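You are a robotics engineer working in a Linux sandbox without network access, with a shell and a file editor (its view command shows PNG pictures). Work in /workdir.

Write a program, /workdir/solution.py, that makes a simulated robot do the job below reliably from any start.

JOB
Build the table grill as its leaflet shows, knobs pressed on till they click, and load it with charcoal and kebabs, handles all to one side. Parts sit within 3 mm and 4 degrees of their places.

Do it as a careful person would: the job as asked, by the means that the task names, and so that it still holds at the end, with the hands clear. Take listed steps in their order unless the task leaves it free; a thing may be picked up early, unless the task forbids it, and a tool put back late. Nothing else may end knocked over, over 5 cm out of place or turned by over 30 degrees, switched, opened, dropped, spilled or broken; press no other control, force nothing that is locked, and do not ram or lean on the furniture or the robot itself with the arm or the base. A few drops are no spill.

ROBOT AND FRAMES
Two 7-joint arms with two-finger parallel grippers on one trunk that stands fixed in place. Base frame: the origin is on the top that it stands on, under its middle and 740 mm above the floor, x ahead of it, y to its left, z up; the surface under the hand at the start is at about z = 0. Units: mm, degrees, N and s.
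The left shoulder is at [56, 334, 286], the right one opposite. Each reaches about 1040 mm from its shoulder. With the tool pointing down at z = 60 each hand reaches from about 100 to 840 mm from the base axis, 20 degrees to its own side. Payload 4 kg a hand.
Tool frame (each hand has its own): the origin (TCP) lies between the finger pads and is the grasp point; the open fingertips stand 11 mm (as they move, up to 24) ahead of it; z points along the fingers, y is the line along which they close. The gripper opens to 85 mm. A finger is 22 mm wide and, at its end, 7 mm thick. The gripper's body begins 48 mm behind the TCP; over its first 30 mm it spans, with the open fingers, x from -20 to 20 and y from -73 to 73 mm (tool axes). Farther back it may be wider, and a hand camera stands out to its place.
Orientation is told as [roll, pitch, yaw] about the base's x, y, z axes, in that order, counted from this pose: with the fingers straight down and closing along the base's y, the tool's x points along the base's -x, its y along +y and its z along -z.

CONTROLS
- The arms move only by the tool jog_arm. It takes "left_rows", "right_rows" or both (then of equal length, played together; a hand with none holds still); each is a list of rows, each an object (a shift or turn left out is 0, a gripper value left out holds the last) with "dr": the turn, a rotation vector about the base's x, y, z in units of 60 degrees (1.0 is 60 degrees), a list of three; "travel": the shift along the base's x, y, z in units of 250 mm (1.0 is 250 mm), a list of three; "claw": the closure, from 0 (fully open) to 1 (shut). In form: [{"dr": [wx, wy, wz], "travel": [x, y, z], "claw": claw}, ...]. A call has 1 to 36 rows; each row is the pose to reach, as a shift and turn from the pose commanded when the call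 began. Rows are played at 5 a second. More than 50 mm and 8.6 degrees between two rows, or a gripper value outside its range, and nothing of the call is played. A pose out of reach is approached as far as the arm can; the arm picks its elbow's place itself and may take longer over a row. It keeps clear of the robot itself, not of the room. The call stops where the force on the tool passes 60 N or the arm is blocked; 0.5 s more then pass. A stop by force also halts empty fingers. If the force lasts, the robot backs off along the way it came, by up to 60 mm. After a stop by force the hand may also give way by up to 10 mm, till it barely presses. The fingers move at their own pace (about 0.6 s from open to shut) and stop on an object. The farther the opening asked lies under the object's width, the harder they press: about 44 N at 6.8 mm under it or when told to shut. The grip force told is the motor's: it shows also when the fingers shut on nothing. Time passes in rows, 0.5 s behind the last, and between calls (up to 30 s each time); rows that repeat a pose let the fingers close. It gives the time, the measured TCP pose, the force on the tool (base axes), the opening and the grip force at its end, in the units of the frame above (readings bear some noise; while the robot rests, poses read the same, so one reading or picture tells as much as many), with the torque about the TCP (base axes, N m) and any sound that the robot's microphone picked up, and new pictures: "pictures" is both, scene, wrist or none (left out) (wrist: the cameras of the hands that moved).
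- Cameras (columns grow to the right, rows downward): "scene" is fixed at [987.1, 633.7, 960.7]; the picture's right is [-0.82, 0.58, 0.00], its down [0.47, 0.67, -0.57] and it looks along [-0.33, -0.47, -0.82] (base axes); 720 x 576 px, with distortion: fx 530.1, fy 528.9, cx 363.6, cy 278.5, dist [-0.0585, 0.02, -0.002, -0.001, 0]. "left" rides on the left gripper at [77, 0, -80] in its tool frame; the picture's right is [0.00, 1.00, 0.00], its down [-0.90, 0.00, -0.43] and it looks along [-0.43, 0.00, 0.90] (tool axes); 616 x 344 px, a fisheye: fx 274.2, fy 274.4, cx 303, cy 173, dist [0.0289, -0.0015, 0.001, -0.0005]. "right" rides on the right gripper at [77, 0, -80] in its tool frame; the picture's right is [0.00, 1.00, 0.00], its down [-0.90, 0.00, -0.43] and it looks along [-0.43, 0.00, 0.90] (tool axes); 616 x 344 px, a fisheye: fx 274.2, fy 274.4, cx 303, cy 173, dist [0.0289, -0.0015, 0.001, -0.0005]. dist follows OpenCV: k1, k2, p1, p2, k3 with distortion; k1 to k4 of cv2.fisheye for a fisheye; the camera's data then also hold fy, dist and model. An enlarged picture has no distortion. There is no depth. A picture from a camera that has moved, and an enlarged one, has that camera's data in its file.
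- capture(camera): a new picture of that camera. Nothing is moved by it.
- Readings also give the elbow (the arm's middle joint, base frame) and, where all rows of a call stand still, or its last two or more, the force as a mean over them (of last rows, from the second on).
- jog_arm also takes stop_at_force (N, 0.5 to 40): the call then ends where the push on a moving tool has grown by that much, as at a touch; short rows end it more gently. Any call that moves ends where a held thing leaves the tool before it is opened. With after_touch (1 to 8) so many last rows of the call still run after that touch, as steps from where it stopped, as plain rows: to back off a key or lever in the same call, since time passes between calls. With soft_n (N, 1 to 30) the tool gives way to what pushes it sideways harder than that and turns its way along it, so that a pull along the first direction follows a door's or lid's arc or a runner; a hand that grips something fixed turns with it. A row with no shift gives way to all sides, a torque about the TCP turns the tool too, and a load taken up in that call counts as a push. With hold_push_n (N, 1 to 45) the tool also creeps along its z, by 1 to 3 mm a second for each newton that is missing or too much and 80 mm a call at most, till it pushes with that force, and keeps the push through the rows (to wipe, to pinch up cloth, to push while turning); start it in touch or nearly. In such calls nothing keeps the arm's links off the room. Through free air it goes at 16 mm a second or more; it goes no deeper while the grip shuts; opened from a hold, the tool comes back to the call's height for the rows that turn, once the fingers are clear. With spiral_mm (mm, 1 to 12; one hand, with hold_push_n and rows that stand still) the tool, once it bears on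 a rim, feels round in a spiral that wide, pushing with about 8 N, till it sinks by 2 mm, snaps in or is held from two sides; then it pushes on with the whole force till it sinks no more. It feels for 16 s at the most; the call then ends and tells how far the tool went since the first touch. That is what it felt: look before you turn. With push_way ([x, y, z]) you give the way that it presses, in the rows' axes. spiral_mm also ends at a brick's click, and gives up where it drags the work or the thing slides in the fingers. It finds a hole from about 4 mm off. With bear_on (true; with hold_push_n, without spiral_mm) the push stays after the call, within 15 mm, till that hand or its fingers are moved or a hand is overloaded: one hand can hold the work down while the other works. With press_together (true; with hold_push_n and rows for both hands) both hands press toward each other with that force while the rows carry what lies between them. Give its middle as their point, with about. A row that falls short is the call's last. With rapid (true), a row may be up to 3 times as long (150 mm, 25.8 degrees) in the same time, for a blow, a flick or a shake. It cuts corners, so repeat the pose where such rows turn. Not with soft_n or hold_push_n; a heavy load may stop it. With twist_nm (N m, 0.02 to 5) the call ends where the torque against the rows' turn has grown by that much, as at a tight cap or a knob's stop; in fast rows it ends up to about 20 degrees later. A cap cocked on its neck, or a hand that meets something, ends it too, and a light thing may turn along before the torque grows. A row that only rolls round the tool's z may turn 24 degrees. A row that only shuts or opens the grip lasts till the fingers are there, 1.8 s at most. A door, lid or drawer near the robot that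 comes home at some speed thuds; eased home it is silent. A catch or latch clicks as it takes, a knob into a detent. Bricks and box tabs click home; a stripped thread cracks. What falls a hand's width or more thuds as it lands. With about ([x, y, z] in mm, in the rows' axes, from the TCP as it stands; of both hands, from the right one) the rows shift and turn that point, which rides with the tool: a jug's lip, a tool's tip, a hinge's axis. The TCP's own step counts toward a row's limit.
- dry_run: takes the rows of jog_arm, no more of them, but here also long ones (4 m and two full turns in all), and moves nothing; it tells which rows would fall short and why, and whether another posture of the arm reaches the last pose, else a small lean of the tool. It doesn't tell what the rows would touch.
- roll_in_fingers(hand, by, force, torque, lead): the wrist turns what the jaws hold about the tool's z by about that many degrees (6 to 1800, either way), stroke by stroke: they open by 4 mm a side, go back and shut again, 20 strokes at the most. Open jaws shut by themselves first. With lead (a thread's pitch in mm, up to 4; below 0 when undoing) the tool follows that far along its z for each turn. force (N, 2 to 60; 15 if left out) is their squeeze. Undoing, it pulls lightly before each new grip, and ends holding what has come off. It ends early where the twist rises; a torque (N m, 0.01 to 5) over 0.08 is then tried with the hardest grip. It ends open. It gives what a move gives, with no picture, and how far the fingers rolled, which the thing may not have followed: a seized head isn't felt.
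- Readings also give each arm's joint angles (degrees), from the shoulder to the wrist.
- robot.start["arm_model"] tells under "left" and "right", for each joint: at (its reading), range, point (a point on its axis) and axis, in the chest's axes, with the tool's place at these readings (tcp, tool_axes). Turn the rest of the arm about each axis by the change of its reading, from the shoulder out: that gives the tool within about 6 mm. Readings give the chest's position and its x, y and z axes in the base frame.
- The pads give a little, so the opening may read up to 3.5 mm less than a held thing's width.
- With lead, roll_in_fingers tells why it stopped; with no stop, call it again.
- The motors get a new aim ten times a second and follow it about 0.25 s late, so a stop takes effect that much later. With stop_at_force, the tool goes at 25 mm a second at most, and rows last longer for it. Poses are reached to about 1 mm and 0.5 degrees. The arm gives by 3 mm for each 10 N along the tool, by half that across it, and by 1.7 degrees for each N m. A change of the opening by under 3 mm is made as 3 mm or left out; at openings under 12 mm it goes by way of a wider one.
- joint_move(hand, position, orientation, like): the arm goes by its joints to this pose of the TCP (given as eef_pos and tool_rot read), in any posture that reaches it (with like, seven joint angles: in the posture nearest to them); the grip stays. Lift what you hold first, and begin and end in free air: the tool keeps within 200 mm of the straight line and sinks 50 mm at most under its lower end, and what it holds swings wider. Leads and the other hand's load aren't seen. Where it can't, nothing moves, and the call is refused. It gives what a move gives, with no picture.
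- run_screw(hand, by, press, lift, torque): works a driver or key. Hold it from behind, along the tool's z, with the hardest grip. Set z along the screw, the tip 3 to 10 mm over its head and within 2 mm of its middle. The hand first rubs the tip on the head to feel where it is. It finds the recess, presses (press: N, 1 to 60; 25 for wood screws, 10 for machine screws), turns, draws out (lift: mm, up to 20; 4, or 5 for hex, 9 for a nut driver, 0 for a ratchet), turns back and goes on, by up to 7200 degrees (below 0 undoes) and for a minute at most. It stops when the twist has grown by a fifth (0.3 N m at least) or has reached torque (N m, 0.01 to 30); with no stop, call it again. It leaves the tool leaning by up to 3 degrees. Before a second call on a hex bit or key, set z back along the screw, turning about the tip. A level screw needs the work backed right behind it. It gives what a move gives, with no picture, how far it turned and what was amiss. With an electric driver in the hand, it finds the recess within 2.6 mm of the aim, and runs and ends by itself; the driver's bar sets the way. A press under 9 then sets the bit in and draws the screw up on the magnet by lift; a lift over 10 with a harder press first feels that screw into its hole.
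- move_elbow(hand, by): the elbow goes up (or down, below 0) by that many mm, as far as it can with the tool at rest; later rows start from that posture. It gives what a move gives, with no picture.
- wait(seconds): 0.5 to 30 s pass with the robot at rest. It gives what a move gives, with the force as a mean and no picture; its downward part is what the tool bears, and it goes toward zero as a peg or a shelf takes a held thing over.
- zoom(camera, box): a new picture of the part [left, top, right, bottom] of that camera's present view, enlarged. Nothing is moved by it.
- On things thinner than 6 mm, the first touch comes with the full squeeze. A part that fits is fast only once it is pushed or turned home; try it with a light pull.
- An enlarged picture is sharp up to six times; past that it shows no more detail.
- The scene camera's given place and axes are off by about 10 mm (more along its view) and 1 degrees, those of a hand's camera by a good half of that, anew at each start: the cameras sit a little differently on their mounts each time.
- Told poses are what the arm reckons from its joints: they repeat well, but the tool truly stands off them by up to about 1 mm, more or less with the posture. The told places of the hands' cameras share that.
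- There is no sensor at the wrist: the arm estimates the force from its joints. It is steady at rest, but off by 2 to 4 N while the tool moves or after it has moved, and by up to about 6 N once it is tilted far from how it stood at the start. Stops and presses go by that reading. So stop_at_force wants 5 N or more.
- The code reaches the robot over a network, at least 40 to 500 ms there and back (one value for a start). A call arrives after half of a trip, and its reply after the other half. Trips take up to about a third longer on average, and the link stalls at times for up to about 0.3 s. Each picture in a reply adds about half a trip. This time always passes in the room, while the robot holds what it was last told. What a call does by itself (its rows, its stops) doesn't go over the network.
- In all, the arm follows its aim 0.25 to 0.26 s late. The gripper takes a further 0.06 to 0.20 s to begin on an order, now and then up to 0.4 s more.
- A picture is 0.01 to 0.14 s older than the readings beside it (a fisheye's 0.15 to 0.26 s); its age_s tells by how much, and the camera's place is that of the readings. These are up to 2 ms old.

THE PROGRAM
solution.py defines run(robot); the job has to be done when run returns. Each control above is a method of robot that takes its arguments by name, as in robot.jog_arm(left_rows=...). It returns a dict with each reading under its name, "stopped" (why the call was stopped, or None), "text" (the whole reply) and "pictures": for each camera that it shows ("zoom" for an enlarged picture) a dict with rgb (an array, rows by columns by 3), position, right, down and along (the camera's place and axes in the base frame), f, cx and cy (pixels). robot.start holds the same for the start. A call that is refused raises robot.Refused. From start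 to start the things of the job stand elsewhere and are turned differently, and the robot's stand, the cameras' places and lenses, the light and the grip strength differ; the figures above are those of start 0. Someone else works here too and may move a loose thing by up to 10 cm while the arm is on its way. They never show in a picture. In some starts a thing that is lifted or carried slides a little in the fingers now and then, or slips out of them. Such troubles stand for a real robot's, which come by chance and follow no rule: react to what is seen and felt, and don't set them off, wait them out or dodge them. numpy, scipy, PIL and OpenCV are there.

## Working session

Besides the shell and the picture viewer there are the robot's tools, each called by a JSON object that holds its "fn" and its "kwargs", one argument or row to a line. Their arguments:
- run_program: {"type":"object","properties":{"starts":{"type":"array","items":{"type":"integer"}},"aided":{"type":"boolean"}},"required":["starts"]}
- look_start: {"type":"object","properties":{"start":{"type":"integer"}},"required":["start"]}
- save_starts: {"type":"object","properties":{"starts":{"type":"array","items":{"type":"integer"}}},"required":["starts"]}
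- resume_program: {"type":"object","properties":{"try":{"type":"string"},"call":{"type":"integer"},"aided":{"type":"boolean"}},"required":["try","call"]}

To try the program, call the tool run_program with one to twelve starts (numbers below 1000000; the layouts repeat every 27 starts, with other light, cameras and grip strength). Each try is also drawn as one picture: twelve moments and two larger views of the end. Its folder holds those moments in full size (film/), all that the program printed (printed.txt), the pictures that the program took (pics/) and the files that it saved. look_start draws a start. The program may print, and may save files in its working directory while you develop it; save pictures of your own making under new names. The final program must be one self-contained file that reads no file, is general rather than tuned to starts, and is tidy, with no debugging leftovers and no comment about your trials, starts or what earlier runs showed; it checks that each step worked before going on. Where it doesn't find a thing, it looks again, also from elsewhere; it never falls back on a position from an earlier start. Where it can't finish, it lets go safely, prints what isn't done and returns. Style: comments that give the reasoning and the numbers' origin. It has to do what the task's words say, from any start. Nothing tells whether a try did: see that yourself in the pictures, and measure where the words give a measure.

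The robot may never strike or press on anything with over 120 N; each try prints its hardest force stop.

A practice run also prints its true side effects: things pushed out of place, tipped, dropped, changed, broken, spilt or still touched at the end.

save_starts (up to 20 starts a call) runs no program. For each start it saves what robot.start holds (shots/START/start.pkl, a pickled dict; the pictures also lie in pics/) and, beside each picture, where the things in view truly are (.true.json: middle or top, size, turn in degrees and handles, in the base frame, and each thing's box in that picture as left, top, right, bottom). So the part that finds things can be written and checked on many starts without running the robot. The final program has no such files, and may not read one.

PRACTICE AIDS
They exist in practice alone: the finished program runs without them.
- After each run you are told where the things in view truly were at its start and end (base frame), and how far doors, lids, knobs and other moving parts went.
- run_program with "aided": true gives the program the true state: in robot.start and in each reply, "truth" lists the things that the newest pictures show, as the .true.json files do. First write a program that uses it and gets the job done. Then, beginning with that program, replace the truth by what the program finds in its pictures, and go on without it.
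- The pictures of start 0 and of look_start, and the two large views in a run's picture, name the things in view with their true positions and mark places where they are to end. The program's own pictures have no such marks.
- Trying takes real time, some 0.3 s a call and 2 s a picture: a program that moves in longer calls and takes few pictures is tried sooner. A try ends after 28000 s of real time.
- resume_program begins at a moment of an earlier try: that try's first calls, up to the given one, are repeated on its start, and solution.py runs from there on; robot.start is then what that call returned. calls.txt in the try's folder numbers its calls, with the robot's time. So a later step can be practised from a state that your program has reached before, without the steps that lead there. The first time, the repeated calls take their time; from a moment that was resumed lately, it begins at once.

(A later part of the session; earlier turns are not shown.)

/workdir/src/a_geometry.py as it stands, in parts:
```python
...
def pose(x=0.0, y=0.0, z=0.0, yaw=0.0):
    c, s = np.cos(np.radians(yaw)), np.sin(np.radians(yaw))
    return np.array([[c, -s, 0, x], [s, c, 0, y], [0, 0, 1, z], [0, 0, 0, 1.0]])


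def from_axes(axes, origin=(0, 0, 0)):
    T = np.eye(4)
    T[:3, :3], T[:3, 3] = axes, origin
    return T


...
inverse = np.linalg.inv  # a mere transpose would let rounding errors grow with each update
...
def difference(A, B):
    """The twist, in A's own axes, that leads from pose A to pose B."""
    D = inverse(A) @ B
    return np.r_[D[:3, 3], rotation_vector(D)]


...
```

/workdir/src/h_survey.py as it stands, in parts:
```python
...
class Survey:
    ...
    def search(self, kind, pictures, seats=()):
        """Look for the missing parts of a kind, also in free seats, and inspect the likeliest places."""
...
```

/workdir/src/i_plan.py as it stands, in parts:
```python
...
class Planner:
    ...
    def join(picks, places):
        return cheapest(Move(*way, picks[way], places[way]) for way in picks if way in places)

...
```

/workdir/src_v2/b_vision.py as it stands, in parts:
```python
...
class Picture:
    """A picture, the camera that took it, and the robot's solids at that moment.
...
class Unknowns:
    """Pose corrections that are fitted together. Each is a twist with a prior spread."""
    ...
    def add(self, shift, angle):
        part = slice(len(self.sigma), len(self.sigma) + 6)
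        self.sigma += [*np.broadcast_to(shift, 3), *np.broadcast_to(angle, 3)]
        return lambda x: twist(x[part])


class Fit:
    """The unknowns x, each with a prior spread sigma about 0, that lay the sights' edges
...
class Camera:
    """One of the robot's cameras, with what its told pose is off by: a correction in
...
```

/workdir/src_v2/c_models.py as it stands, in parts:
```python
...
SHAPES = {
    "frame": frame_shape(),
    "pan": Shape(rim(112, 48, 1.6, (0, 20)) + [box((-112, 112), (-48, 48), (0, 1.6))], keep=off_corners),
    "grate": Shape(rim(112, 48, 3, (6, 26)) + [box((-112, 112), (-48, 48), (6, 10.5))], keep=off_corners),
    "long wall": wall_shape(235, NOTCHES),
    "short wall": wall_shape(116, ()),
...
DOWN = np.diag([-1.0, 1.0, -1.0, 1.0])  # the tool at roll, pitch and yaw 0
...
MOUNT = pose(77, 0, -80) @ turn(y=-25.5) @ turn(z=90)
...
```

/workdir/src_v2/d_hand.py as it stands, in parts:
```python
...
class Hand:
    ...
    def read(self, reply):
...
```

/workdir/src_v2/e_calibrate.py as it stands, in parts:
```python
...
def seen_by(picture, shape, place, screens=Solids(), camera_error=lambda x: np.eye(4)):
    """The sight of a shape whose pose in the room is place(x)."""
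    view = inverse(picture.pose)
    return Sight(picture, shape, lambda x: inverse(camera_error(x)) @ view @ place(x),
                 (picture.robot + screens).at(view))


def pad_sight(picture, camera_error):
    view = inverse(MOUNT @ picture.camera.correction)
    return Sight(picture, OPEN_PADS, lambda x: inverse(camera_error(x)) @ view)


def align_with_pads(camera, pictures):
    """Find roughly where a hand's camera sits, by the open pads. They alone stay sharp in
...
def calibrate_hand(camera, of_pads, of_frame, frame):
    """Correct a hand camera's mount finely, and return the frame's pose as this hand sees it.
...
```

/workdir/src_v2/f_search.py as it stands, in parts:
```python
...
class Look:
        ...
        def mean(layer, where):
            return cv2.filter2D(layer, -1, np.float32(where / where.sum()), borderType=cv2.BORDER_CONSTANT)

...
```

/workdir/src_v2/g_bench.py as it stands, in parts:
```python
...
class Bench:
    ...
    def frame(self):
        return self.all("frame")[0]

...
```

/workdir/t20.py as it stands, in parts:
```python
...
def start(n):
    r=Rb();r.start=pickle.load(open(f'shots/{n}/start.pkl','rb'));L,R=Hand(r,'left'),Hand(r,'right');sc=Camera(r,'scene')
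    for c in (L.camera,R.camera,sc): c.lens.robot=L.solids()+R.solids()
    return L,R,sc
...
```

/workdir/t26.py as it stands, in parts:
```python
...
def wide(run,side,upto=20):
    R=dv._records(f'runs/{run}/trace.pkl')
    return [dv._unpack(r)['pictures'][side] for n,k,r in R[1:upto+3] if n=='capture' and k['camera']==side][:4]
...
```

View /workdir/runs/030_start62/fits/0033_trouble.jpg

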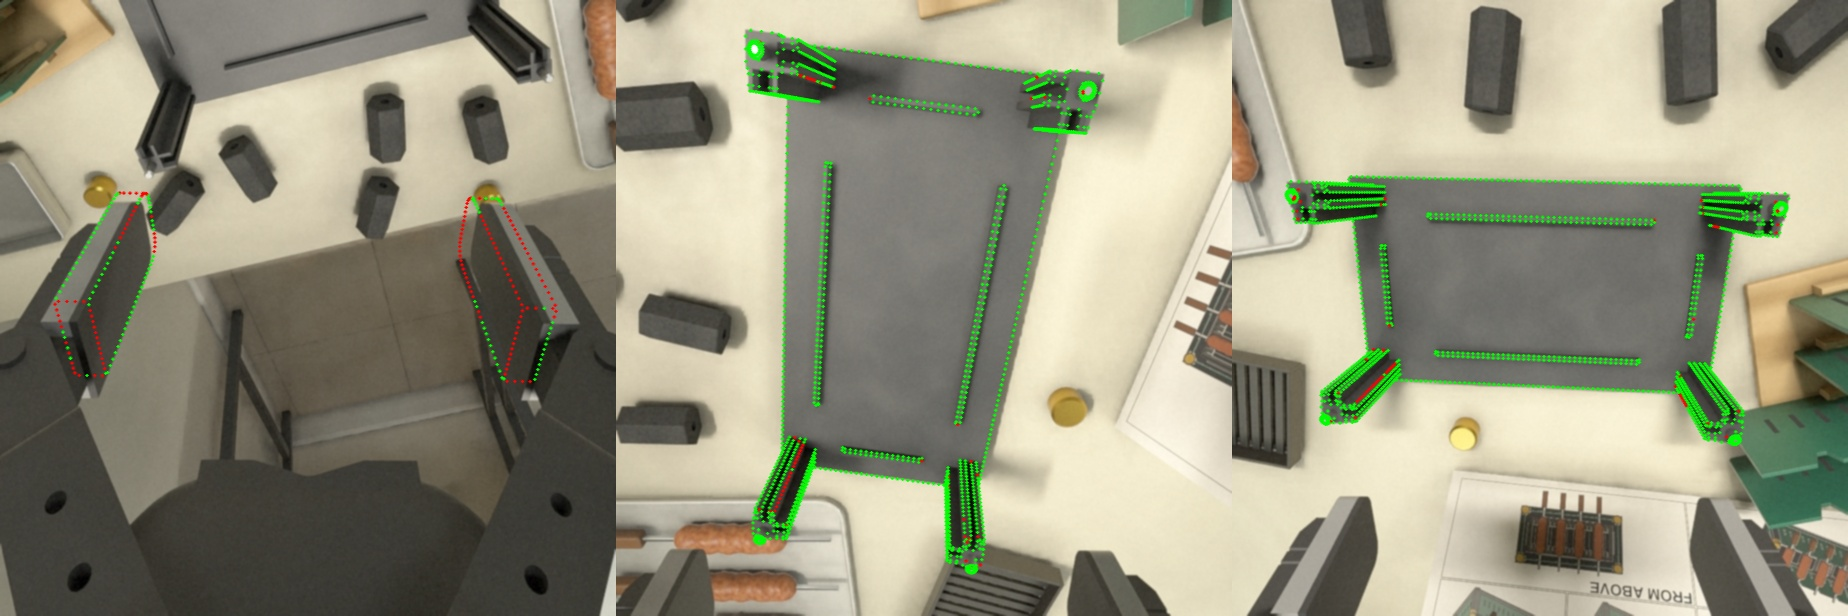

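View /workdir/runs/030_start64/fits/0047_trouble.jpg

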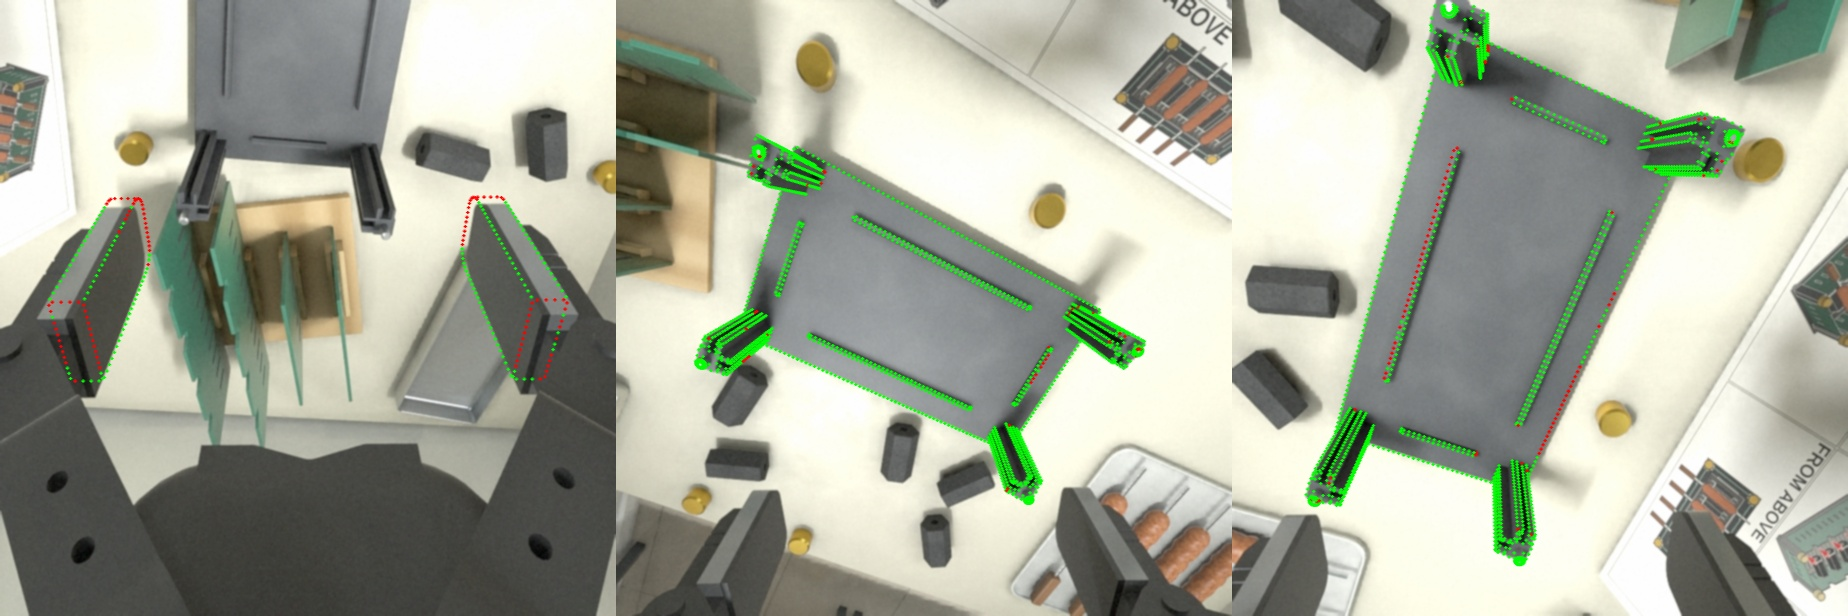

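```bash
cd /workdir && ls -la runs/030_start61 runs/030_start68 runs/030_start63 | head -50; ls -la --time-style=full-iso runs/030_start*/trace.pkl; dmesg 2>/dev/null | tail -5
```

```text
runs/030_start61:
total 33216
drwxr-xr-x  5 agent agent     4096 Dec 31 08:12 .
drwxr-xr-x 90 agent agent     4096 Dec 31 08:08 ..
drwxr-xr-x  2 agent agent    12288 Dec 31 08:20 .link
-rw-r--r--  1 agent agent     6619 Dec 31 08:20 dev.log
drwxr-xr-x  2 agent agent     4096 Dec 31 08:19 fits
-rw-r--r--  1 agent agent     4544 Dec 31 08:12 layout.pkl
drwxr-xr-x  2 agent agent     4096 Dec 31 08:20 pics
-rw-r--r--  1 agent agent        0 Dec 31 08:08 printed.txt
-rw-r--r--  1 agent agent   111221 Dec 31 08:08 solution.py
-rw-r--r--  1 agent agent 33847123 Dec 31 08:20 trace.pkl

runs/030_start63:
total 31956
drwxr-xr-x  5 agent agent     4096 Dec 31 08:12 .
drwxr-xr-x 90 agent agent     4096 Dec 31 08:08 ..
drwxr-xr-x  2 agent agent    12288 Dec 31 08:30 .link
-rw-r--r--  1 agent agent     6967 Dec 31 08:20 dev.log
drwxr-xr-x  2 agent agent     4096 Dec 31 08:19 fits
-rw-r--r--  1 agent agent     4576 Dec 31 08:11 layout.pkl
drwxr-xr-x  2 agent agent     4096 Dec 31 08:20 pics
-rw-r--r--  1 agent agent        0 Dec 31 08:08 printed.txt
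-rw-r--r--  1 agent agent   111221 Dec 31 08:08 solution.py
-rw-r--r--  1 agent agent 32558477 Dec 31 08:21 trace.pkl

runs/030_start68:
total 30132
drwxr-xr-x  5 agent agent     4096 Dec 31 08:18 .
drwxr-xr-x 90 agent agent     4096 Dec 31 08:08 ..
-rw-r--r--  1 agent agent     2234 Jan  1  1970 calls.txt
-rw-r--r--  1 agent agent     5913 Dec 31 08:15 dev.log
drwxr-xr-x  2 agent agent     4096 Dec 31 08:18 film
-rw-r--r--  1 agent agent  1320250 Jan  1  1970 film.png
drwxr-xr-x  2 agent agent     4096 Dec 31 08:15 fits
-rw-r--r--  1 agent agent     4512 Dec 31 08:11 layout.pkl
drwxr-xr-x  2 agent agent     4096 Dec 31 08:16 pics
-rw-r--r--  1 agent agent        0 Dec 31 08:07 printed.txt
-rw-r--r--  1 agent agent   111221 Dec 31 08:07 solution.py
-rw-r--r--  1 agent agent 29368816 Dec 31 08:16 trace.pkl
-rw-r--r-- 1 agent agent  33847123 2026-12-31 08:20:20.244817109 +0000 runs/030_start61/trace.pkl
-rw-r--r-- 1 agent agent  71415736 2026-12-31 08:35:27.504855376 +0000 runs/030_start62/trace.pkl
-rw-r--r-- 1 agent agent  32558477 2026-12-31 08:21:39.968820471 +0000 runs/030_start63/trace.pkl
-rw-r--r-- 1 agent agent 109210287 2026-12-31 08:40:26.420867983 +0000 runs/030_start64/trace.pkl
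-rw-r--r-- 1 agent agent  80953492 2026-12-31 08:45:58.552881992 +0000 runs/030_start65/trace.pkl
-rw-r--r-- 1 agent agent  34466989 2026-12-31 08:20:31.204817571 +0000 runs/030_start66/trace.pkl
-rw-r--r-- 1 agent agent  37191004 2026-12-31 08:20:36.136817779 +0000 runs/030_start67/trace.pkl
-rw-r--r-- 1 agent agent  29368816 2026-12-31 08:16:49.432808217 +0000 runs/030_start68/trace.pkl
-rw-r--r-- 1 agent agent  92143268 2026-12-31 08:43:07.331623118 +0000 runs/030_start69/trace.pkl
-rw-r--r-- 1 agent agent  83919776 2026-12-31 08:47:16.452885278 +0000 runs/030_start70/trace.pkl
-rw-r--r-- 1 agent agent  33664385 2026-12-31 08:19:58.484816191 +0000 runs/030_start71/trace.pkl
-rw-r--r-- 1 agent agent  82745249 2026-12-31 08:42:02.384872031 +0000 runs/030_start72/trace.pkl
```

```bash
cd /workdir && cat mock.py && cat > t64.py <<'E'
# t64.py: gathers the calibration pictures of many runs into one small pickle each
import sys,glob,pickle,os
for r in sorted(glob.glob('runs/0[23]*/trace.pkl')):
    name=r.split('/')[1]
    if not (name[:3] in('024','028','029','030')): continue
    out=[]
    with open(r,'rb') as h:
        for i in range(56):
            try: out.append(pickle.load(h))
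            except Exception: break
    os.makedirs('/tmp/cal',exist_ok=True)
    with open(f'/tmp/cal/{name}.pkl','wb') as h:
        for o in out: pickle.dump(o,h)
    print(name,len(out),end='; ')
E
python t64.py; /usr/bin/time -v python mock.py runs/030_start72 140 2>&1 | grep -E "Maximum res|Elapsed"
```

```text
# runs solution.py offline against a recorded trace (replays as long as the calls agree)
import sys,os,runpy
run=os.path.abspath(sys.argv[1]);os.makedirs('/tmp/mock',exist_ok=True);sol=os.path.abspath('solution.py');os.chdir('/tmp/mock')
g={'__name__':'m'};exec(compile(open(sol).read(),sol,'exec'),g)
g['REC']=g['Recorder'](None,run+'/trace.pkl',int(sys.argv[2]) if len(sys.argv)>2 else 99999,False)
try: g['_run'](g['REC'])
except g['EndOfRecord'] as e: print('end of record',e)
024_start12 56; 024_start18 56; 024_start19 56; 024_start7 56; 028_start47 56; 028_start48 56; 028_start49 56; 028_start50 56; 028_start51 56; 028_start52 56; 028_start53 56; 028_start54 56; 029_start55 56; 029_start56 56; 029_start57 56; 029_start58 56; 029_start59 56; 029_start60 56; 030_start61 56; 030_start62 56; 030_start63 56; 030_start64 56; 030_start65 56; 030_start66 56; 030_start67 56; 030_start68 56; 030_start69 56; 030_start70 56; 030_start71 56; 030_start72 56; 
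```

```bash
cd /workdir && cat > t65.py <<'E'
# t65.py: calibration data of each run: for each hand the wide pictures of the first round, the 4 close ones, the pads'
import sys,glob,pickle,os,copy,numpy as np,cv2
g={'__name__':'n'};exec(''.join(open(p).read() for p in sorted(glob.glob('src/*.py'))),g);globals().update({k:v for k,v in g.items() if k[0]!='_'})
np.set_printoptions(precision=2,suppress=True,linewidth=170)
def recs(f):
    out=[]
    with open(f,'rb') as h:
        while True:
            try: n,kw,r=pickle.load(h)
            except Exception: return out
            if 'pictures' in r: r['pictures']={k:{**p,'rgb':cv2.imdecode(p['rgb'],1)} for k,p in r['pictures'].items()}
            out.append((n,kw,r))
def load(name):
    R=recs(f'/tmp/cal/{name}.pkl');rb=type('R',(),{})();rb.start=R[0][2];D={}
    for side in('right','left'):
        cam=Camera(rb,side);wide=[Picture(r['pictures'][side],cam) for n,kw,r in R if n=='capture' and kw['camera']==side]
        z=[Picture(r['pictures']['zoom'],cam) for n,kw,r in R if n=='zoom' and kw['camera']==side]
        if len(z)>=5: D[side]=dict(cam=cam,wide=wide[:4],more=wide[4:8],close=z[:4],pads=z[4],gap=rb.start[side+'_finger_gap'])
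    import re
    m=re.search(r'suggest frame 0 [\d.]+\[(.*?)\]',open(f'runs/{name}/dev.log').read());x,y,yaw=map(float,m.group(1).split())
    return D,pose(x,y,0,yaw),R
NAMES=sorted(os.path.basename(p)[:-4] for p in glob.glob('/tmp/cal/*.pkl'))
if __name__=='__main__':
    for name in (sys.argv[1:] or NAMES):
        D,F,R=load(name)
        for side,d in D.items():
            cam=d['cam'];align_with_pads(cam,d['wide']);a=difference(np.eye(4),cam.correction)
            F2,fit=calibrate_hand(cam,d['pads'],d['close'],F)
            print(name[4:],side[0],'rough',a[:3],'fine',difference(np.eye(4),cam.correction),'z %.1f'%F2[2,3],' '.join('%.2f'%s.hits.mean() for s in fit.sights),'f %.1f'%cam.lens.focal[0],flush=True)
E
python t65.py
```

```text
start12 r rough [  1.71  -0.41 -12.16] fine [ -0.21  -0.74 -12.72   0.05   0.61  -0.41] z -1.9 0.79 0.94 0.95 0.90 0.96 f 274.2
start12 l rough [ 8.57  2.49 -9.4 ] fine [ 8.16  1.53 -9.38 -0.37  0.06 -0.16] z -2.3 0.94 0.98 0.95 0.97 0.92 f 274.2
start18 r rough [-4.68 -1.21 -6.36] fine [-4.61 -1.38 -6.51  0.16  0.1   0.47] z -1.6 0.89 0.95 0.93 0.92 0.99 f 274.2
start18 l rough [ 1.85  6.54 -3.42] fine [ 0.69  6.15 -3.65  0.02  0.23 -0.6 ] z -1.6 0.87 0.95 0.87 0.91 0.89 f 274.2
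start19 r rough [-2.06 -0.44  1.32] fine [-2.26 -1.06  1.04 -0.16 -0.06 -0.21] z -1.8 0.86 0.87 0.90 0.89 0.95 f 274.2
start19 l rough [-2.54  4.27  3.81] fine [-3.36  3.45  3.92 -0.29  0.42  0.09] z -2.2 0.86 0.92 0.86 0.89 0.89 f 274.2
start7 r rough [2.85 2.22 0.1 ] fine [ 3.65  2.16 -0.16  0.18 -0.55 -0.13] z -2.3 0.92 0.93 0.96 0.95 0.96 f 274.2
start7 l rough [ 6.43 -2.29 -1.77] fine [ 5.37 -2.43 -2.34  0.29  0.17 -0.55] z -1.4 0.89 0.94 0.92 0.92 0.92 f 274.2
start47 r rough [0.55 2.64 6.45] fine [-0.42  2.09  6.17 -0.21  0.26 -0.39] z -1.5 0.91 0.93 0.89 0.90 0.97 f 274.2
start47 l rough [ 5.19  0.09 -9.54] fine [ 4.18 -0.08 -9.91  0.05  0.37 -0.02] z -1.4 0.94 0.96 0.91 0.93 0.90 f 274.2
start48 r rough [-8.02 -4.42 19.71] fine [-8.15 -4.19 19.02  0.35  0.11  0.11] z -1.6 0.85 0.94 0.94 0.93 0.94 f 274.2
start48 l rough [-0.05 -1.37  5.81] fine [ 0.23 -1.85  5.75 -0.21 -0.17  0.12] z -1.3 0.90 0.96 0.95 0.95 0.95 f 274.2
start49 r rough [-1.46  0.54 -4.3 ] fine [-1.51 -0.68 -3.91 -0.4   0.17  0.46] z -1.7 0.88 0.96 0.93 0.92 0.98 f 274.2
start49 l rough [ 2.63 -2.06  5.7 ] fine [ 1.87 -2.27  5.34  0.11  0.08 -0.54] z -1.8 0.88 0.95 0.95 0.95 0.92 f 274.2
start50 r rough [ 3.54  0.68 13.97] fine [ 2.47  1.04 13.21  0.41  0.3  -0.42] z -1.8 0.89 0.93 0.94 0.95 0.91 f 274.2
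start50 l rough [1.68 0.64 7.24] fine [ 0.17 -0.21  6.82 -0.57  0.25 -0.87] z -2.0 0.86 0.96 0.94 0.95 0.96 f 274.2
start51 r rough [-0.98 -0.92  1.25] fine [-2.5  -1.68  1.29 -0.31  0.7   0.02] z -1.7 0.90 0.95 0.94 0.92 0.98 f 274.2
start51 l rough [ 1.66 -2.89  0.89] fine [ 2.23 -3.43  0.64 -0.08 -0.03  0.61] z -1.5 0.95 0.94 0.89 0.91 0.88 f 274.2
start52 r rough [ 3.05  4.18 15.4 ] fine [ 3.16  4.61 14.9   0.42 -0.13 -0.05] z -2.4 0.86 0.94 0.89 0.90 0.96 f 274.2
start52 l rough [-3.56 -5.31 -0.53] fine [-2.65 -5.57 -0.83  0.1  -0.41  0.17] z -1.8 0.96 0.97 0.90 0.92 0.91 f 274.2
start53 r rough [-1.15 -2.    8.3 ] fine [-1.06 -2.14  8.03  0.02 -0.23 -0.26] z -2.8 0.85 0.94 0.96 0.96 0.96 f 274.2
start53 l rough [ 3.17 -3.78  3.16] fine [ 2.87 -4.02  2.95  0.01  0.06 -0.  ] z -1.2 0.90 0.96 0.93 0.96 0.94 f 274.2
start54 r rough [-0.8   4.27  9.01] fine [-0.74  4.29  8.63  0.17  0.02  0.23] z -1.6 0.89 0.93 0.94 0.93 0.95 f 274.2
start54 l rough [ 1.79 -2.03  2.74] fine [ 1.58 -2.15  2.53  0.05  0.02 -0.03] z -1.8 0.88 0.96 0.95 0.98 0.94 f 274.2
start55 r rough [ 1.87 -1.2  -5.41] fine [ 2.99 -1.15 -5.65  0.21 -0.55  0.09] z -1.1 0.87 0.95 0.96 0.94 0.97 f 274.2
start55 l rough [ 1.66 -3.55  3.81] fine [ 0.69 -3.16  3.31  0.39  0.4  -0.05] z -1.6 0.89 0.96 0.96 0.97 0.95 f 274.2
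start56 r rough [-2.46 -7.1   4.54] fine [-1.12 -8.13  4.38 -0.45 -0.62  0.18] z -1.7 0.87 0.90 0.94 0.92 0.94 f 274.2
start56 l rough [-1.75 -3.4  -5.18] fine [-2.31 -3.9  -5.36 -0.01  0.1  -0.25] z -1.7 0.85 0.95 0.92 0.96 0.92 f 274.2
start57 r rough [-5.25  2.6   1.92] fine [-5.81  2.85  1.41  0.34  0.13 -0.26] z -1.7 0.83 0.92 0.95 0.93 0.91 f 274.2
start57 l rough [-0.43 -1.23  4.63] fine [ 0.19 -0.67  4.07  0.54 -0.08  0.59] z -1.6 0.90 0.94 0.93 0.96 0.95 f 274.2
start58 r rough [ 6.68  4.56 -6.65] fine [ 6.19  5.22 -7.28  0.63  0.21  0.07] z -2.0 0.86 0.92 0.87 0.90 0.97 f 274.2
start58 l rough [ 2.51  4.06 -2.39] fine [ 1.46  3.68 -2.28  0.06  0.73  0.56] z -0.9 0.97 0.94 0.95 0.96 0.94 f 274.2
start59 r rough [-4.52 -4.02 -2.25] fine [-4.49 -4.04 -2.68  0.17 -0.14 -0.11] z -2.3 0.88 0.92 0.96 0.95 0.93 f 274.2
start59 l rough [1.86 2.1  9.11] fine [ 2.42  1.53  8.76 -0.3  -0.69 -0.51] z -1.5 0.86 0.92 0.94 0.93 0.95 f 274.2
start60 r rough [-4.87  1.8   4.64] fine [-5.69  1.61  4.42  0.04  0.17 -0.44] z -1.9 0.94 0.94 0.95 0.92 0.97 f 274.2
start60 l rough [ 2.68 -1.04  6.04] fine [ 2.23 -1.57  5.95 -0.2   0.27  0.19] z -0.7 0.89 0.96 0.95 0.96 0.93 f 274.2
start61 r rough [ 7.22 -2.19 10.11] fine [ 5.99 -2.95  9.8  -0.36  0.27 -0.59] z -1.6 0.87 0.95 0.95 0.94 0.96 f 274.2
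start61 l rough [ 2.64 -3.5  -3.01] fine [ 1.52 -3.56 -3.42  0.21  0.72  0.49] z -1.9 0.90 0.95 0.94 0.96 0.92 f 274.2
start62 r rough [  0.68  -7.13 -12.51] fine [  0.45  -6.26 -19.69   0.5    0.12  -0.85] z -1.3 0.45 0.96 0.96 0.92 0.98 f 274.2
start63 r rough [ 0.65 -4.19 -5.84] fine [-0.6  -3.9  -6.25  0.4   0.53 -0.02] z -1.5 0.90 0.95 0.93 0.93 0.98 f 274.2
start63 l rough [4.83 1.08 6.72] fine [ 4.46  0.94  6.37  0.2   0.   -0.26] z -1.4 0.95 0.95 0.94 0.94 0.91 f 274.2
start64 r rough [-2.8  -9.75  8.  ] fine [-2.57 -9.77  6.5   0.49 -0.27  0.26] z -1.4 0.88 0.93 0.95 0.92 0.98 f 274.2
start64 l rough [ -1.17   0.01 -12.6 ] fine [ -1.39   0.49 -19.38   0.07  -0.12   0.86] z 0.0 0.41 0.98 0.94 0.94 0.91 f 274.2
start65 r rough [ 3.24  7.63 -1.48] fine [ 3.42  6.82 -1.51 -0.28 -0.09  0.1 ] z -1.6 0.82 0.92 0.94 0.95 0.95 f 274.2
start65 l rough [2.92 0.51 7.58] fine [ 2.25 -0.27  7.55 -0.37  0.07 -0.46] z -2.2 0.92 0.96 0.97 0.97 0.96 f 274.2
start66 r rough [ 5.18  0.69 -2.68] fine [ 5.19  0.59 -2.93  0.22 -0.28 -0.46] z -1.4 0.87 0.93 0.95 0.96 0.92 f 274.2
start66 l rough [ 3.07 -4.07  1.25] fine [ 2.47 -4.03  0.9   0.19  0.13 -0.19] z -1.4 0.88 0.93 0.95 0.95 0.94 f 274.2
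start67 r rough [-4.26  3.04  6.05] fine [-3.37  3.15  5.21  0.15 -0.03  0.85] z -1.6 0.91 0.94 0.96 0.94 0.96 f 274.2
start67 l rough [-1.49  7.9  -4.36] fine [-2.05  6.91 -4.2  -0.46  0.06 -0.35] z -1.6 0.84 0.97 0.95 0.97 0.94 f 274.2
start68 r rough [-0.5   0.93  9.14] fine [-0.6   0.25  8.92 -0.2  -0.06 -0.16] z -1.9 0.90 0.93 0.94 0.91 0.96 f 274.2
start68 l rough [1.99 5.39 0.16] fine [1.71 5.16 0.07 0.01 0.16 0.2 ] z -1.0 0.92 0.96 0.95 0.97 0.94 f 274.2
start69 r rough [ 2.14  2.99 -5.57] fine [ 1.73  3.02 -5.9   0.22  0.1  -0.1 ] z -1.5 0.87 0.94 0.95 0.93 0.96 f 274.2
start69 l rough [ 1.33  7.14 -2.29] fine [ 2.18  6.42 -2.37 -0.28 -0.29  0.44] z -1.3 0.90 0.94 0.95 0.95 0.93 f 274.2
start70 r rough [ 1.07 -4.81 10.06] fine [-0.69 -4.73  9.5   0.21  0.78 -0.16] z -1.8 0.85 0.93 0.94 0.90 0.95 f 274.2
start70 l rough [ 8.47  6.11 -3.04] fine [ 7.98  5.53 -3.37 -0.21  0.15  0.04] z -2.2 0.94 0.97 0.94 0.96 0.92 f 274.2
start71 r rough [ 5.36 -0.41 -3.23] fine [ 5.08  0.77 -4.04  0.88  0.14  0.19] z -1.7 0.84 0.95 0.94 0.93 0.97 f 274.2
start71 l rough [-1.66 -4.57 -3.56] fine [-2.87 -4.27 -3.92  0.31  0.32 -0.4 ] z -0.7 0.88 0.97 0.96 0.97 0.95 f 274.2
start72 r rough [3.99 4.66 5.52] fine [ 3.25  4.08  5.39 -0.19  0.35  0.05] z -2.2 0.88 0.95 0.93 0.91 0.97 f 274.2
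start72 l rough [0.65 0.74 9.07] fine [ 2.54  0.87  8.66  0.2  -0.74  0.69] z -1.3 0.88 0.97 0.95 0.97 0.93 f 274.2
```

```bash
cd /workdir && cat > t66.py <<'E'
from t65 import *
def cal(camera,of_pads,of_frame,frame,spreads=(1.0,0.4,0.2)):
    for spread in spreads:
        u=Unknowns();mount=u.add(2*spread,0.7*spread);lens=u.add((0,0,20*spread),0);move=u.add((7*spread,7*spread,0.5),(0,0,3*spread))
        err=lambda x:mount(x)@np.diag([1,1,1+lens(x)[2,3]/1000,1])
        sights=[pad_sight(of_pads,err)]
        for p in of_frame:
            slack=u.add(0.3,0.05);sights.append(seen_by(p,SHAPES['frame'],lambda x,T=frame:T@move(x),camera_error=lambda x,s=slack:err(x)@s(x)))
        fit=Fit(sights,u.sigma,3000);camera.correction,frame=camera.correction@err(fit.x),frame@move(fit.x)
    return frame,fit
if __name__=='__main__':
  for name in (sys.argv[1:] or NAMES):
    D,F,R=load(name)
    for side,d in D.items():
        cam=d['cam'];align_with_pads(cam,d['wide']);a=difference(np.eye(4),cam.correction)
        F2,fit=cal(cam,d['pads'],d['close'],F)
        print(name[4:],side[0],'rough',a[:3],'fine',cam.correction[:3,3],'scale %.4f'%np.linalg.det(cam.correction),'z %.1f'%F2[2,3],' '.join('%.2f'%s.hits.mean() for s in fit.sights),flush=True)
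E
python t66.py 030_start62 030_start64 024_start12 028_start47 028_start48 028_start52 030_start65 030_start70 029_start58; python - <<'E'
from t65 import *
D,F,R=load('030_start62')
for n,kw,r in R[:36]:
    if n in('zoom',): print(kw,{k:v for k,v in r['pictures']['zoom'].items() if k!='rgb'})
print({k:v for k,v in R[0][2]['pictures']['right'].items() if k!='rgb'})
E
```

```text
start62 r rough [  0.68  -7.13 -12.51] fine [  1.68  -7.66 -16.69] scale 0.9975 z -3.8 0.59 0.96 0.95 0.91 0.98
start64 r rough [-2.8  -9.75  8.  ] fine [-2.56 -9.79  6.68] scale 0.9982 z -1.1 0.88 0.93 0.95 0.92 0.98
start64 l rough [ -1.17   0.01 -12.6 ] fine [ -0.52  -0.07 -12.38] scale 0.9927 z -4.9 0.88 0.97 0.94 0.94 0.90
start12 r rough [  1.71  -0.41 -12.16] fine [ -0.24  -0.78 -12.5 ] scale 0.9981 z -1.6 0.78 0.94 0.95 0.90 0.96
start12 l rough [ 8.57  2.49 -9.4 ] fine [ 8.15  1.48 -9.11] scale 0.9976 z -1.9 0.94 0.98 0.95 0.97 0.92
start47 r rough [0.55 2.64 6.45] fine [-0.44  2.06  6.35] scale 0.9981 z -1.1 0.91 0.94 0.89 0.90 0.97
start47 l rough [ 5.19  0.09 -9.54] fine [ 4.17 -0.13 -9.6 ] scale 0.9972 z -0.9 0.94 0.96 0.91 0.93 0.90
start48 r rough [-8.02 -4.42 19.71] fine [-8.2  -4.22 19.3 ] scale 0.9965 z -1.0 0.85 0.93 0.94 0.93 0.94
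start48 l rough [-0.05 -1.37  5.81] fine [ 0.24 -1.89  5.99] scale 0.9974 z -0.9 0.89 0.96 0.95 0.95 0.95
start52 r rough [ 3.05  4.18 15.4 ] fine [ 3.15  4.56 15.17] scale 0.9967 z -1.8 0.86 0.94 0.89 0.91 0.96
start52 l rough [-3.56 -5.31 -0.53] fine [-2.64 -5.63 -0.47] scale 0.9964 z -1.2 0.96 0.97 0.90 0.91 0.91
start65 r rough [ 3.24  7.63 -1.48] fine [ 3.42  6.79 -1.31] scale 0.9980 z -1.3 0.82 0.92 0.94 0.95 0.95
start65 l rough [2.92 0.51 7.58] fine [ 2.24 -0.3   7.74] scale 0.9980 z -1.9 0.92 0.96 0.96 0.97 0.96
start70 r rough [ 1.07 -4.81 10.06] fine [-0.75 -4.76  9.72] scale 0.9977 z -1.4 0.85 0.93 0.94 0.90 0.95
start70 l rough [ 8.47  6.11 -3.04] fine [ 7.97  5.48 -3.14] scale 0.9978 z -1.9 0.94 0.97 0.94 0.96 0.92
start58 r rough [ 6.68  4.56 -6.65] fine [ 6.19  5.17 -7.  ] scale 0.9975 z -1.6 0.86 0.92 0.87 0.90 0.96
start58 l rough [ 2.51  4.06 -2.39] fine [ 1.45  3.65 -2.09] scale 0.9981 z -0.7 0.96 0.94 0.95 0.96 0.94
{'camera': 'right', 'box': [216.20512711881346, 0.0, 414.0694172888168, 264.30959866342926]} {'position': array([554.7,  15.8, 354.2]), 'right': array([-0.99, -0.1 , -0.07]), 'down': array([-0.13,  0.87,  0.48]), 'along': array([ 0.01,  0.49, -0.87]), 'f': 545.8, 'cx': 275.9, 'cy': 417.5, 'age_s': 0.197}
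{'camera': 'right', 'box': [156.07368185655872, 54.547316955615216, 453.788523910414, 224.2506878636377]} {'position': array([621.3,  90.9, 363.7]), 'right': array([ 0.02, -1.  , -0.06]), 'down': array([-0.93, -0.04,  0.37]), 'along': array([-0.37,  0.05, -0.93]), 'f': 482.2, 'cx': 303.0, 'cy': 380.3, 'age_s': 0.209}
{'camera': 'right', 'box': [194.25000985289012, 0.0, 395.0757333350676, 270.41573919063626]} {'position': array([557.3, 162.8, 363.6]), 'right': array([ 0.99, -0.16,  0.06]), 'down': array([-0.17, -0.92,  0.36]), 'along': array([-0.  , -0.37, -0.93]), 'f': 534.7, 'cx': 329.3, 'cy': 407.8, 'age_s': 0.202}
{'camera': 'right', 'box': [145.44759616092253, 30.063338199474856, 447.58962242941095, 242.04202686098193]} {'position': array([474.9, 108.1, 355. ]), 'right': array([0.24, 0.97, 0.07]), 'down': array([ 0.84, -0.25,  0.48]), 'along': array([ 0.48, -0.05, -0.88]), 'f': 457.9, 'cx': 324.2, 'cy': 389.2, 'age_s': 0.2}
{'camera': 'right', 'box': [162.47815764782075, 226.48725310830167, 440.35460467009426, 332.00289665924737]} {'position': array([474.9, 108.1, 354.9]), 'right': array([0.24, 0.97, 0.07]), 'down': array([ 0.84, -0.25,  0.48]), 'along': array([ 0.48, -0.05, -0.88]), 'f': 494.8, 'cx': 312.0, 'cy': 82.6, 'age_s': 0.217}
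{'position': array([ 286.2, -105.9,  428.7]), 'right': array([0., 1., 0.]), 'down': array([ 0.9 , -0.  ,  0.43]), 'along': array([ 0.43,  0.  , -0.9 ]), 'f': 274.2, 'cx': 303.0, 'cy': 173.0, 'fy': 274.4, 'dist': array([ 0.03, -0.  ,  0.  , -0.  ]), 'model': 'fisheye', 'age_s': 0.204}
```

```bash
cd /workdir && python - <<'E'
from t65 import *
def show(name,s):
    out=[]
    for side in('left','right'):
        T=from_axes(Rotation.from_euler('xyz',s[side+'_tool_rot'],degrees=True).as_matrix(),s[side+'_eef_pos'])@DOWN;p=s['pictures'][side]
        d=difference(MOUNT,inverse(T)@from_axes(np.c_[p['right'],p['down'],p['along']],p['position']));out.append(d)
    if np.abs(out).max()>.35: print(name,*out)
    return out
A=[]
for name in NAMES:
    with open(f'/tmp/cal/{name}.pkl','rb') as h: A+=show(name,pickle.load(h)[2])
for d in glob.glob('shots/*/start.pkl'): A+=show(d,pickle.load(open(d,'rb')))
A=np.array(A);ok=np.abs(A).max(1)<.35;print(len(A),ok.sum(),A[ok].mean(0),A[ok].std(0))
S=[pickle.load(open(d,'rb')) for d in glob.glob('shots/*/start.pkl')]
for k in('left','right','scene'):
    print(k,{(round(s['pictures'][k]['f'],1),s['pictures'][k]['cx'],s['pictures'][k]['cy'],s['pictures'][k]['rgb'].shape,s['pictures'][k].get('model')) for s in S}.__len__())
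P=np.array([s['pictures']['scene']['position'] for s in S]);print(P.mean(0),P.min(0),P.max(0))
print({tuple(s['chest position']) for s in S}, {s['left_finger_gap'] for s in S})
print(S[0]['pictures']['left']['right'].tolist(),S[0]['pictures']['left']['position'].tolist(),S[0]['left_eef_pos'],S[0]['left_tool_rot'])
print(S[0].keys())
E
```

```text
024_start12 [-0.06 -1.1  -0.67 -0.03 -0.04 -0.  ] [-0.96  1.09  0.59 -0.03 -0.08  0.  ]
024_start18 [ 1.1  -0.23 -0.22 -0.02 -0.14 -0.11] [-1.   -0.63 -0.08  0.02 -0.09 -0.03]
024_start19 [ 0.92 -0.72 -0.72  0.1  -0.01 -0.1 ] [-1.4   0.13 -0.05  0.05  0.02 -0.09]
024_start7 [ 0.5   0.58 -0.06 -0.06 -0.06  0.  ] [ 0.01 -0.83 -0.69 -0.09 -0.11  0.05]
028_start47 [-1.27 -0.06 -0.58  0.06  0.05  0.  ] [ 1.    0.82  0.61  0.04  0.01 -0.01]
028_start48 [ 0.9  -0.73 -0.57  0.07 -0.11 -0.06] [-1.37  0.27  0.35  0.07 -0.11  0.04]
028_start49 [-0.14 -0.69 -0.88  0.05 -0.01 -0.08] [-0.5   0.82  0.83  0.06  0.   -0.08]
028_start50 [ 0.56 -0.6  -0.47  0.03  0.04 -0.04] [-1.2  -0.22  0.45  0.07  0.    0.03]
028_start51 [-0.6   0.18 -0.14 -0.01 -0.06 -0.05] [ 1.3   0.09  0.19  0.   -0.04 -0.01]
028_start52 [-0.7   1.2  -0.2   0.06  0.05  0.02] [ 1.5  -0.59 -0.24  0.01  0.04  0.05]
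028_start53 [-0.77  1.16  0.11  0.01  0.01 -0.02] [ 1.54 -0.37 -0.02  0.02  0.03 -0.04]
028_start54 [-1.07  0.4  -0.14  0.12  0.1  -0.04] [1.1  0.32 0.34 0.1  0.06 0.02]
029_start55 [-0.67  1.07 -0.15  0.06  0.12 -0.07] [ 1.2  -0.44  0.08  0.03  0.17 -0.04]
029_start56 [-0.87  0.85  0.07  0.01 -0.04  0.06] [ 1.4   0.    0.   -0.03 -0.01  0.04]
029_start57 [-0.04 -0.8  -0.31  0.07  0.08  0.03] [-0.57  1.    0.7   0.03  0.05  0.06]
029_start58 [ 0.9   0.09 -0.33  0.1  -0.01  0.05] [-0.9  -0.54 -0.03  0.06 -0.02  0.01]
029_start59 [-0.6  -0.64 -0.52  0.13 -0.11 -0.16] [-0.03  1.05  0.68  0.08 -0.15 -0.07]
029_start60 [ 0.33  0.89 -0.02  0.02  0.07 -0.05] [ 0.3  -0.77 -0.48 -0.01  0.05 -0.07]
030_start61 [ 0.23  0.86  0.52  0.11  0.04 -0.01] [ 0.5  -0.72 -0.34  0.07  0.07  0.02]
030_start62 [ 0.66  0.27 -0.47  0.06  0.05  0.05] [-0.57 -0.88  6.08  0.06  0.02  0.13]
030_start63 [-1.17  0.57  0.01  0.01  0.01  0.01] [ 1.2   0.01  0.45 -0.04 -0.01  0.05]
030_start64 [ 1.13  0.54  4.69  0.18  0.04 -0.1 ] [-0.86 -0.94 -0.12  0.12  0.02 -0.1 ]
030_start65 [ 0.87 -0.46 -0.07 -0.04 -0.04  0.01] [-0.7  -0.41 -0.31 -0.03 -0.02  0.05]
030_start66 [-0.6   0.35 -0.27  0.04  0.01 -0.02] [1.14 0.41 0.16 0.04 0.01 0.04]
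030_start67 [ 0.6  -0.95 -0.56  0.01  0.07 -0.01] [-1.17 -0.09  0.18 -0.02  0.02 -0.08]
030_start68 [-0.87  0.71 -0.1  -0.03 -0.04  0.03] [ 1.43  0.05  0.36 -0.04 -0.06  0.01]
030_start69 [-0.3  -0.73 -0.57 -0.06 -0.   -0.03] [-0.3   0.77  0.25 -0.04 -0.   -0.02]
030_start70 [-0.15  1.14  0.36  0.    0.01  0.14] [ 0.68 -0.95 -0.34 -0.05 -0.04  0.09]
030_start71 [ 0.63  1.35  0.2  -0.01  0.03  0.06] [ 0.5  -1.26 -0.38 -0.05  0.06 -0.  ]
030_start72 [ 0.9   0.09 -0.1   0.04  0.09 -0.02] [-0.84 -0.72  0.03  0.03  0.11 -0.03]
shots/3/start.pkl [ 0.97  0.76 -0.19  0.02  0.03  0.08] [-0.16 -1.18 -0.41  0.06 -0.    0.01]
shots/39/start.pkl [-1.08  0.36 -0.2  -0.01  0.04 -0.16] [ 1.04  1.04  0.46 -0.01 -0.03 -0.2 ]
shots/23/start.pkl [-0.7  -0.37 -0.4   0.02  0.01  0.02] [ 0.83  1.04  0.75 -0.03 -0.   -0.02]
shots/33/start.pkl [ 0.53  1.04  0.01 -0.   -0.1  -0.04] [ 0.2  -1.26 -0.38 -0.02 -0.1  -0.06]
shots/8/start.pkl [-0.88 -0.59 -0.76 -0.02  0.06 -0.04] [ 0.03  1.49  0.82 -0.04  0.02  0.02]
shots/5/start.pkl [-0.97  0.63 -0.07  0.06 -0.01  0.08] [1.3  0.27 0.35 0.04 0.   0.13]
shots/17/start.pkl [-0.27 -0.37 -0.62  0.1  -0.    0.06] [0.1  1.   0.7  0.1  0.08 0.  ]
shots/35/start.pkl [-0.7   0.44  0.14 -0.04 -0.01 -0.03] [ 1.11 -0.1   0.11 -0.04 -0.02 -0.05]
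shots/26/start.pkl [-0.57  0.76  0.03 -0.06  0.01 -0.04] [ 1.4  -0.45 -0.22 -0.03  0.04  0.01]
shots/27/start.pkl [ 0.44 -0.73 -0.57  0.01 -0.04  0.05] [-1.1   0.23  0.44 -0.02 -0.   -0.03]
shots/21/start.pkl [ 1.2  -0.73 -0.57  0.03  0.02  0.06] [-1.36  0.37  0.39 -0.01  0.    0.05]
shots/9/start.pkl [ 0.93  0.01  0.22  0.17 -0.    0.02] [-0.06 -1.12 -0.35  0.2  -0.04 -0.03]
shots/2/start.pkl [-0.34  1.26  0.01  0.09 -0.09  0.05] [ 1.2  -0.81 -0.16  0.12 -0.09 -0.05]
shots/11/start.pkl [-0.97  0.17 -0.36 -0.02 -0.05  0.01] [ 0.5   0.95  0.34 -0.04  0.03 -0.02]
shots/25/start.pkl [-0.04 -0.91 -1.03  0.11  0.03 -0.11] [-1.1   1.09  0.96  0.06  0.03 -0.11]
shots/13/start.pkl [-0.4  -0.73 -0.79 -0.01 -0.02 -0.04] [-0.6   1.13  0.87 -0.01 -0.04  0.01]
shots/6/start.pkl [ 0.83  1.03 -0.21  0.08  0.01  0.03] [-0.5  -1.62 -0.33  0.16  0.09 -0.  ]
shots/14/start.pkl [-0.9   0.4   0.    0.03  0.03  0.1 ] [ 0.74  0.14  0.03  0.04 -0.03  0.08]
shots/19/start.pkl [ 0.92 -0.72 -0.72  0.1  -0.01 -0.1 ] [-1.4   0.13 -0.05  0.05  0.02 -0.09]
shots/29/start.pkl [ 0.93  1.07 -0.15 -0.    0.01  0.01] [ 0.04 -1.49 -0.6   0.   -0.01  0.02]
shots/30/start.pkl [-0.5  -0.32 -0.49  0.05 -0.07  0.02] [ 0.6   0.86  0.74  0.06 -0.08  0.06]
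shots/24/start.pkl [ 0.14 -0.86 -0.52  0.13  0.06 -0.02] [-0.57  0.94  0.34  0.1   0.07 -0.02]
shots/36/start.pkl [-1.2   0.49 -0.1  -0.04 -0.06  0.02] [ 1.1  -0.08  0.4   0.   -0.04 -0.01]
shots/7/start.pkl [ 0.5   0.58 -0.06 -0.06 -0.06  0.  ] [ 0.01 -0.83 -0.69 -0.09 -0.11  0.05]
shots/0/start.pkl [-0.44 -0.4  -0.45  0.06  0.01  0.05] [-0.4   0.73  0.79  0.05 -0.02 -0.03]
shots/31/start.pkl [ 1.14 -0.32 -0.63  0.02  0.05  0.09] [-1.4  -0.4   0.14 -0.05  0.07  0.05]
shots/22/start.pkl [ 0.8  -0.76 -0.63  0.14 -0.03 -0.08] [-1.3   0.18  0.46  0.08 -0.01 -0.11]
shots/20/start.pkl [-0.66  1.12  0.2   0.04  0.04 -0.06] [ 1.04 -0.5  -0.12  0.01  0.13 -0.03]
shots/10/start.pkl [-0.    1.35  0.2  -0.04 -0.05 -0.01] [ 0.86 -0.76 -0.18  0.06 -0.02 -0.01]
shots/18/start.pkl [ 1.1  -0.23 -0.22 -0.02 -0.14 -0.11] [-1.   -0.63 -0.08  0.02 -0.09 -0.03]
shots/15/start.pkl [-0.3  -0.59 -0.39  0.13  0.05  0.02] [-0.09  0.91  0.51  0.14  0.01  0.06]
shots/32/start.pkl [ 1.24 -0.41 -0.75  0.02 -0.01  0.04] [-1.84  0.05  0.21  0.12  0.03 -0.02]
shots/37/start.pkl [-0.85 -0.15 -0.78  0.07  0.05 -0.01] [ 0.6   1.22  0.92  0.03  0.1  -0.02]
shots/12/start.pkl [-0.06 -1.1  -0.67 -0.03 -0.04 -0.  ] [-0.96  1.09  0.59 -0.03 -0.08  0.  ]
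shots/16/start.pkl [ 1.    0.31  0.11 -0.01 -0.   -0.03] [-0.8  -0.94 -0.12 -0.05  0.    0.07]
shots/4/start.pkl [-0.87 -0.   -0.37 -0.    0.01  0.07] [ 0.3   1.    0.92 -0.    0.07  0.03]
shots/38/start.pkl [-0.5  -0.37 -0.4   0.01 -0.   -0.03] [ 0.13  0.73  0.57 -0.03 -0.02  0.04]
shots/1/start.pkl [-0.3  -0.46 -0.66 -0.06 -0.11 -0.  ] [-0.16  0.78  0.78 -0.   -0.1  -0.05]
shots/28/start.pkl [-1.03  0.36 -0.2   0.09 -0.01  0.01] [ 0.83  0.37  0.62  0.07  0.01 -0.02]
shots/34/start.pkl [ 1.3   0.62 -0.15 -0.11 -0.05 -0.06] [-0.94 -1.48 -0.37 -0.06  0.04 -0.07]
140 0 [nan nan nan nan nan nan] [nan nan nan nan nan nan]
left 1
right 1
scene 28
[1143.15  762.87  925.83] [847.1 496.1 670.2] [1680.9 1242.7 1441.5]
{(-0.0, 0.0, 285.9), (0.2, -0.1, 285.9), (0.0, 0.1, 286.0), (-0.1, 0.1, 285.7), (-0.1, 0.1, 285.8), (0.0, 0.0, 285.6), (0.1, 0.0, 285.9), (-0.1, 0.0, 285.9), (0.0, -0.1, 285.7), (0.0, 0.1, 285.9), (-0.0, 0.1, 285.5), (-0.0, -0.2, 285.9), (-0.1, 0.2, 285.7), (0.0, 0.1, 285.6), (-0.1, -0.1, 285.8), (0.1, -0.1, 285.7), (-0.1, 0.1, 285.9), (0.2, -0.1, 285.8), (0.0, -0.0, 285.8), (0.1, -0.1, 286.0), (0.0, 0.2, 285.9), (0.1, 0.0, 285.7), (0.0, 0.0, 286.0), (-0.2, -0.0, 285.7), (-0.1, 0.0, 285.7), (0.0, 0.1, 285.7), (-0.2, -0.0, 285.8), (-0.1, -0.0, 285.8)} {85.0, 85.1, 85.3, 85.2}
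[0.0028, 1.0, 0.001] [263.1, 162.5, 445.0] [339.5, 161.4, 364.5] [0.0, 0.0, -0.1]
dict_keys(['stopped', 'text', 't', 'left_eef_pos', 'left_tool_rot', 'left_force', 'left_ft_torque', 'left_finger_gap', 'left_grasp_force', 'left_joint angles', 'left_elbow', 'right_eef_pos', 'right_tool_rot', 'right_force', 'right_ft_torque', 'right_finger_gap', 'right_grasp_force', 'right_joint angles', 'right_elbow', 'chest position', 'chest axes', 'pictures', 'arm_model'])<stdin>:13: RuntimeWarning: Mean of empty slice.
numpy/_core/_methods.py:136: RuntimeWarning: invalid value encountered in divide
  ret = um.true_divide(
numpy/_core/_methods.py:222: RuntimeWarning: Degrees of freedom <= 0 for slice
  ret = _var(a, axis=axis, dtype=dtype, out=out, ddof=ddof,
numpy/_core/_methods.py:180: RuntimeWarning: invalid value encountered in divide
  arrmean = um.true_divide(arrmean, div, out=arrmean,
numpy/_core/_methods.py:211: RuntimeWarning: invalid value encountered in divide
  ret = um.true_divide(
```

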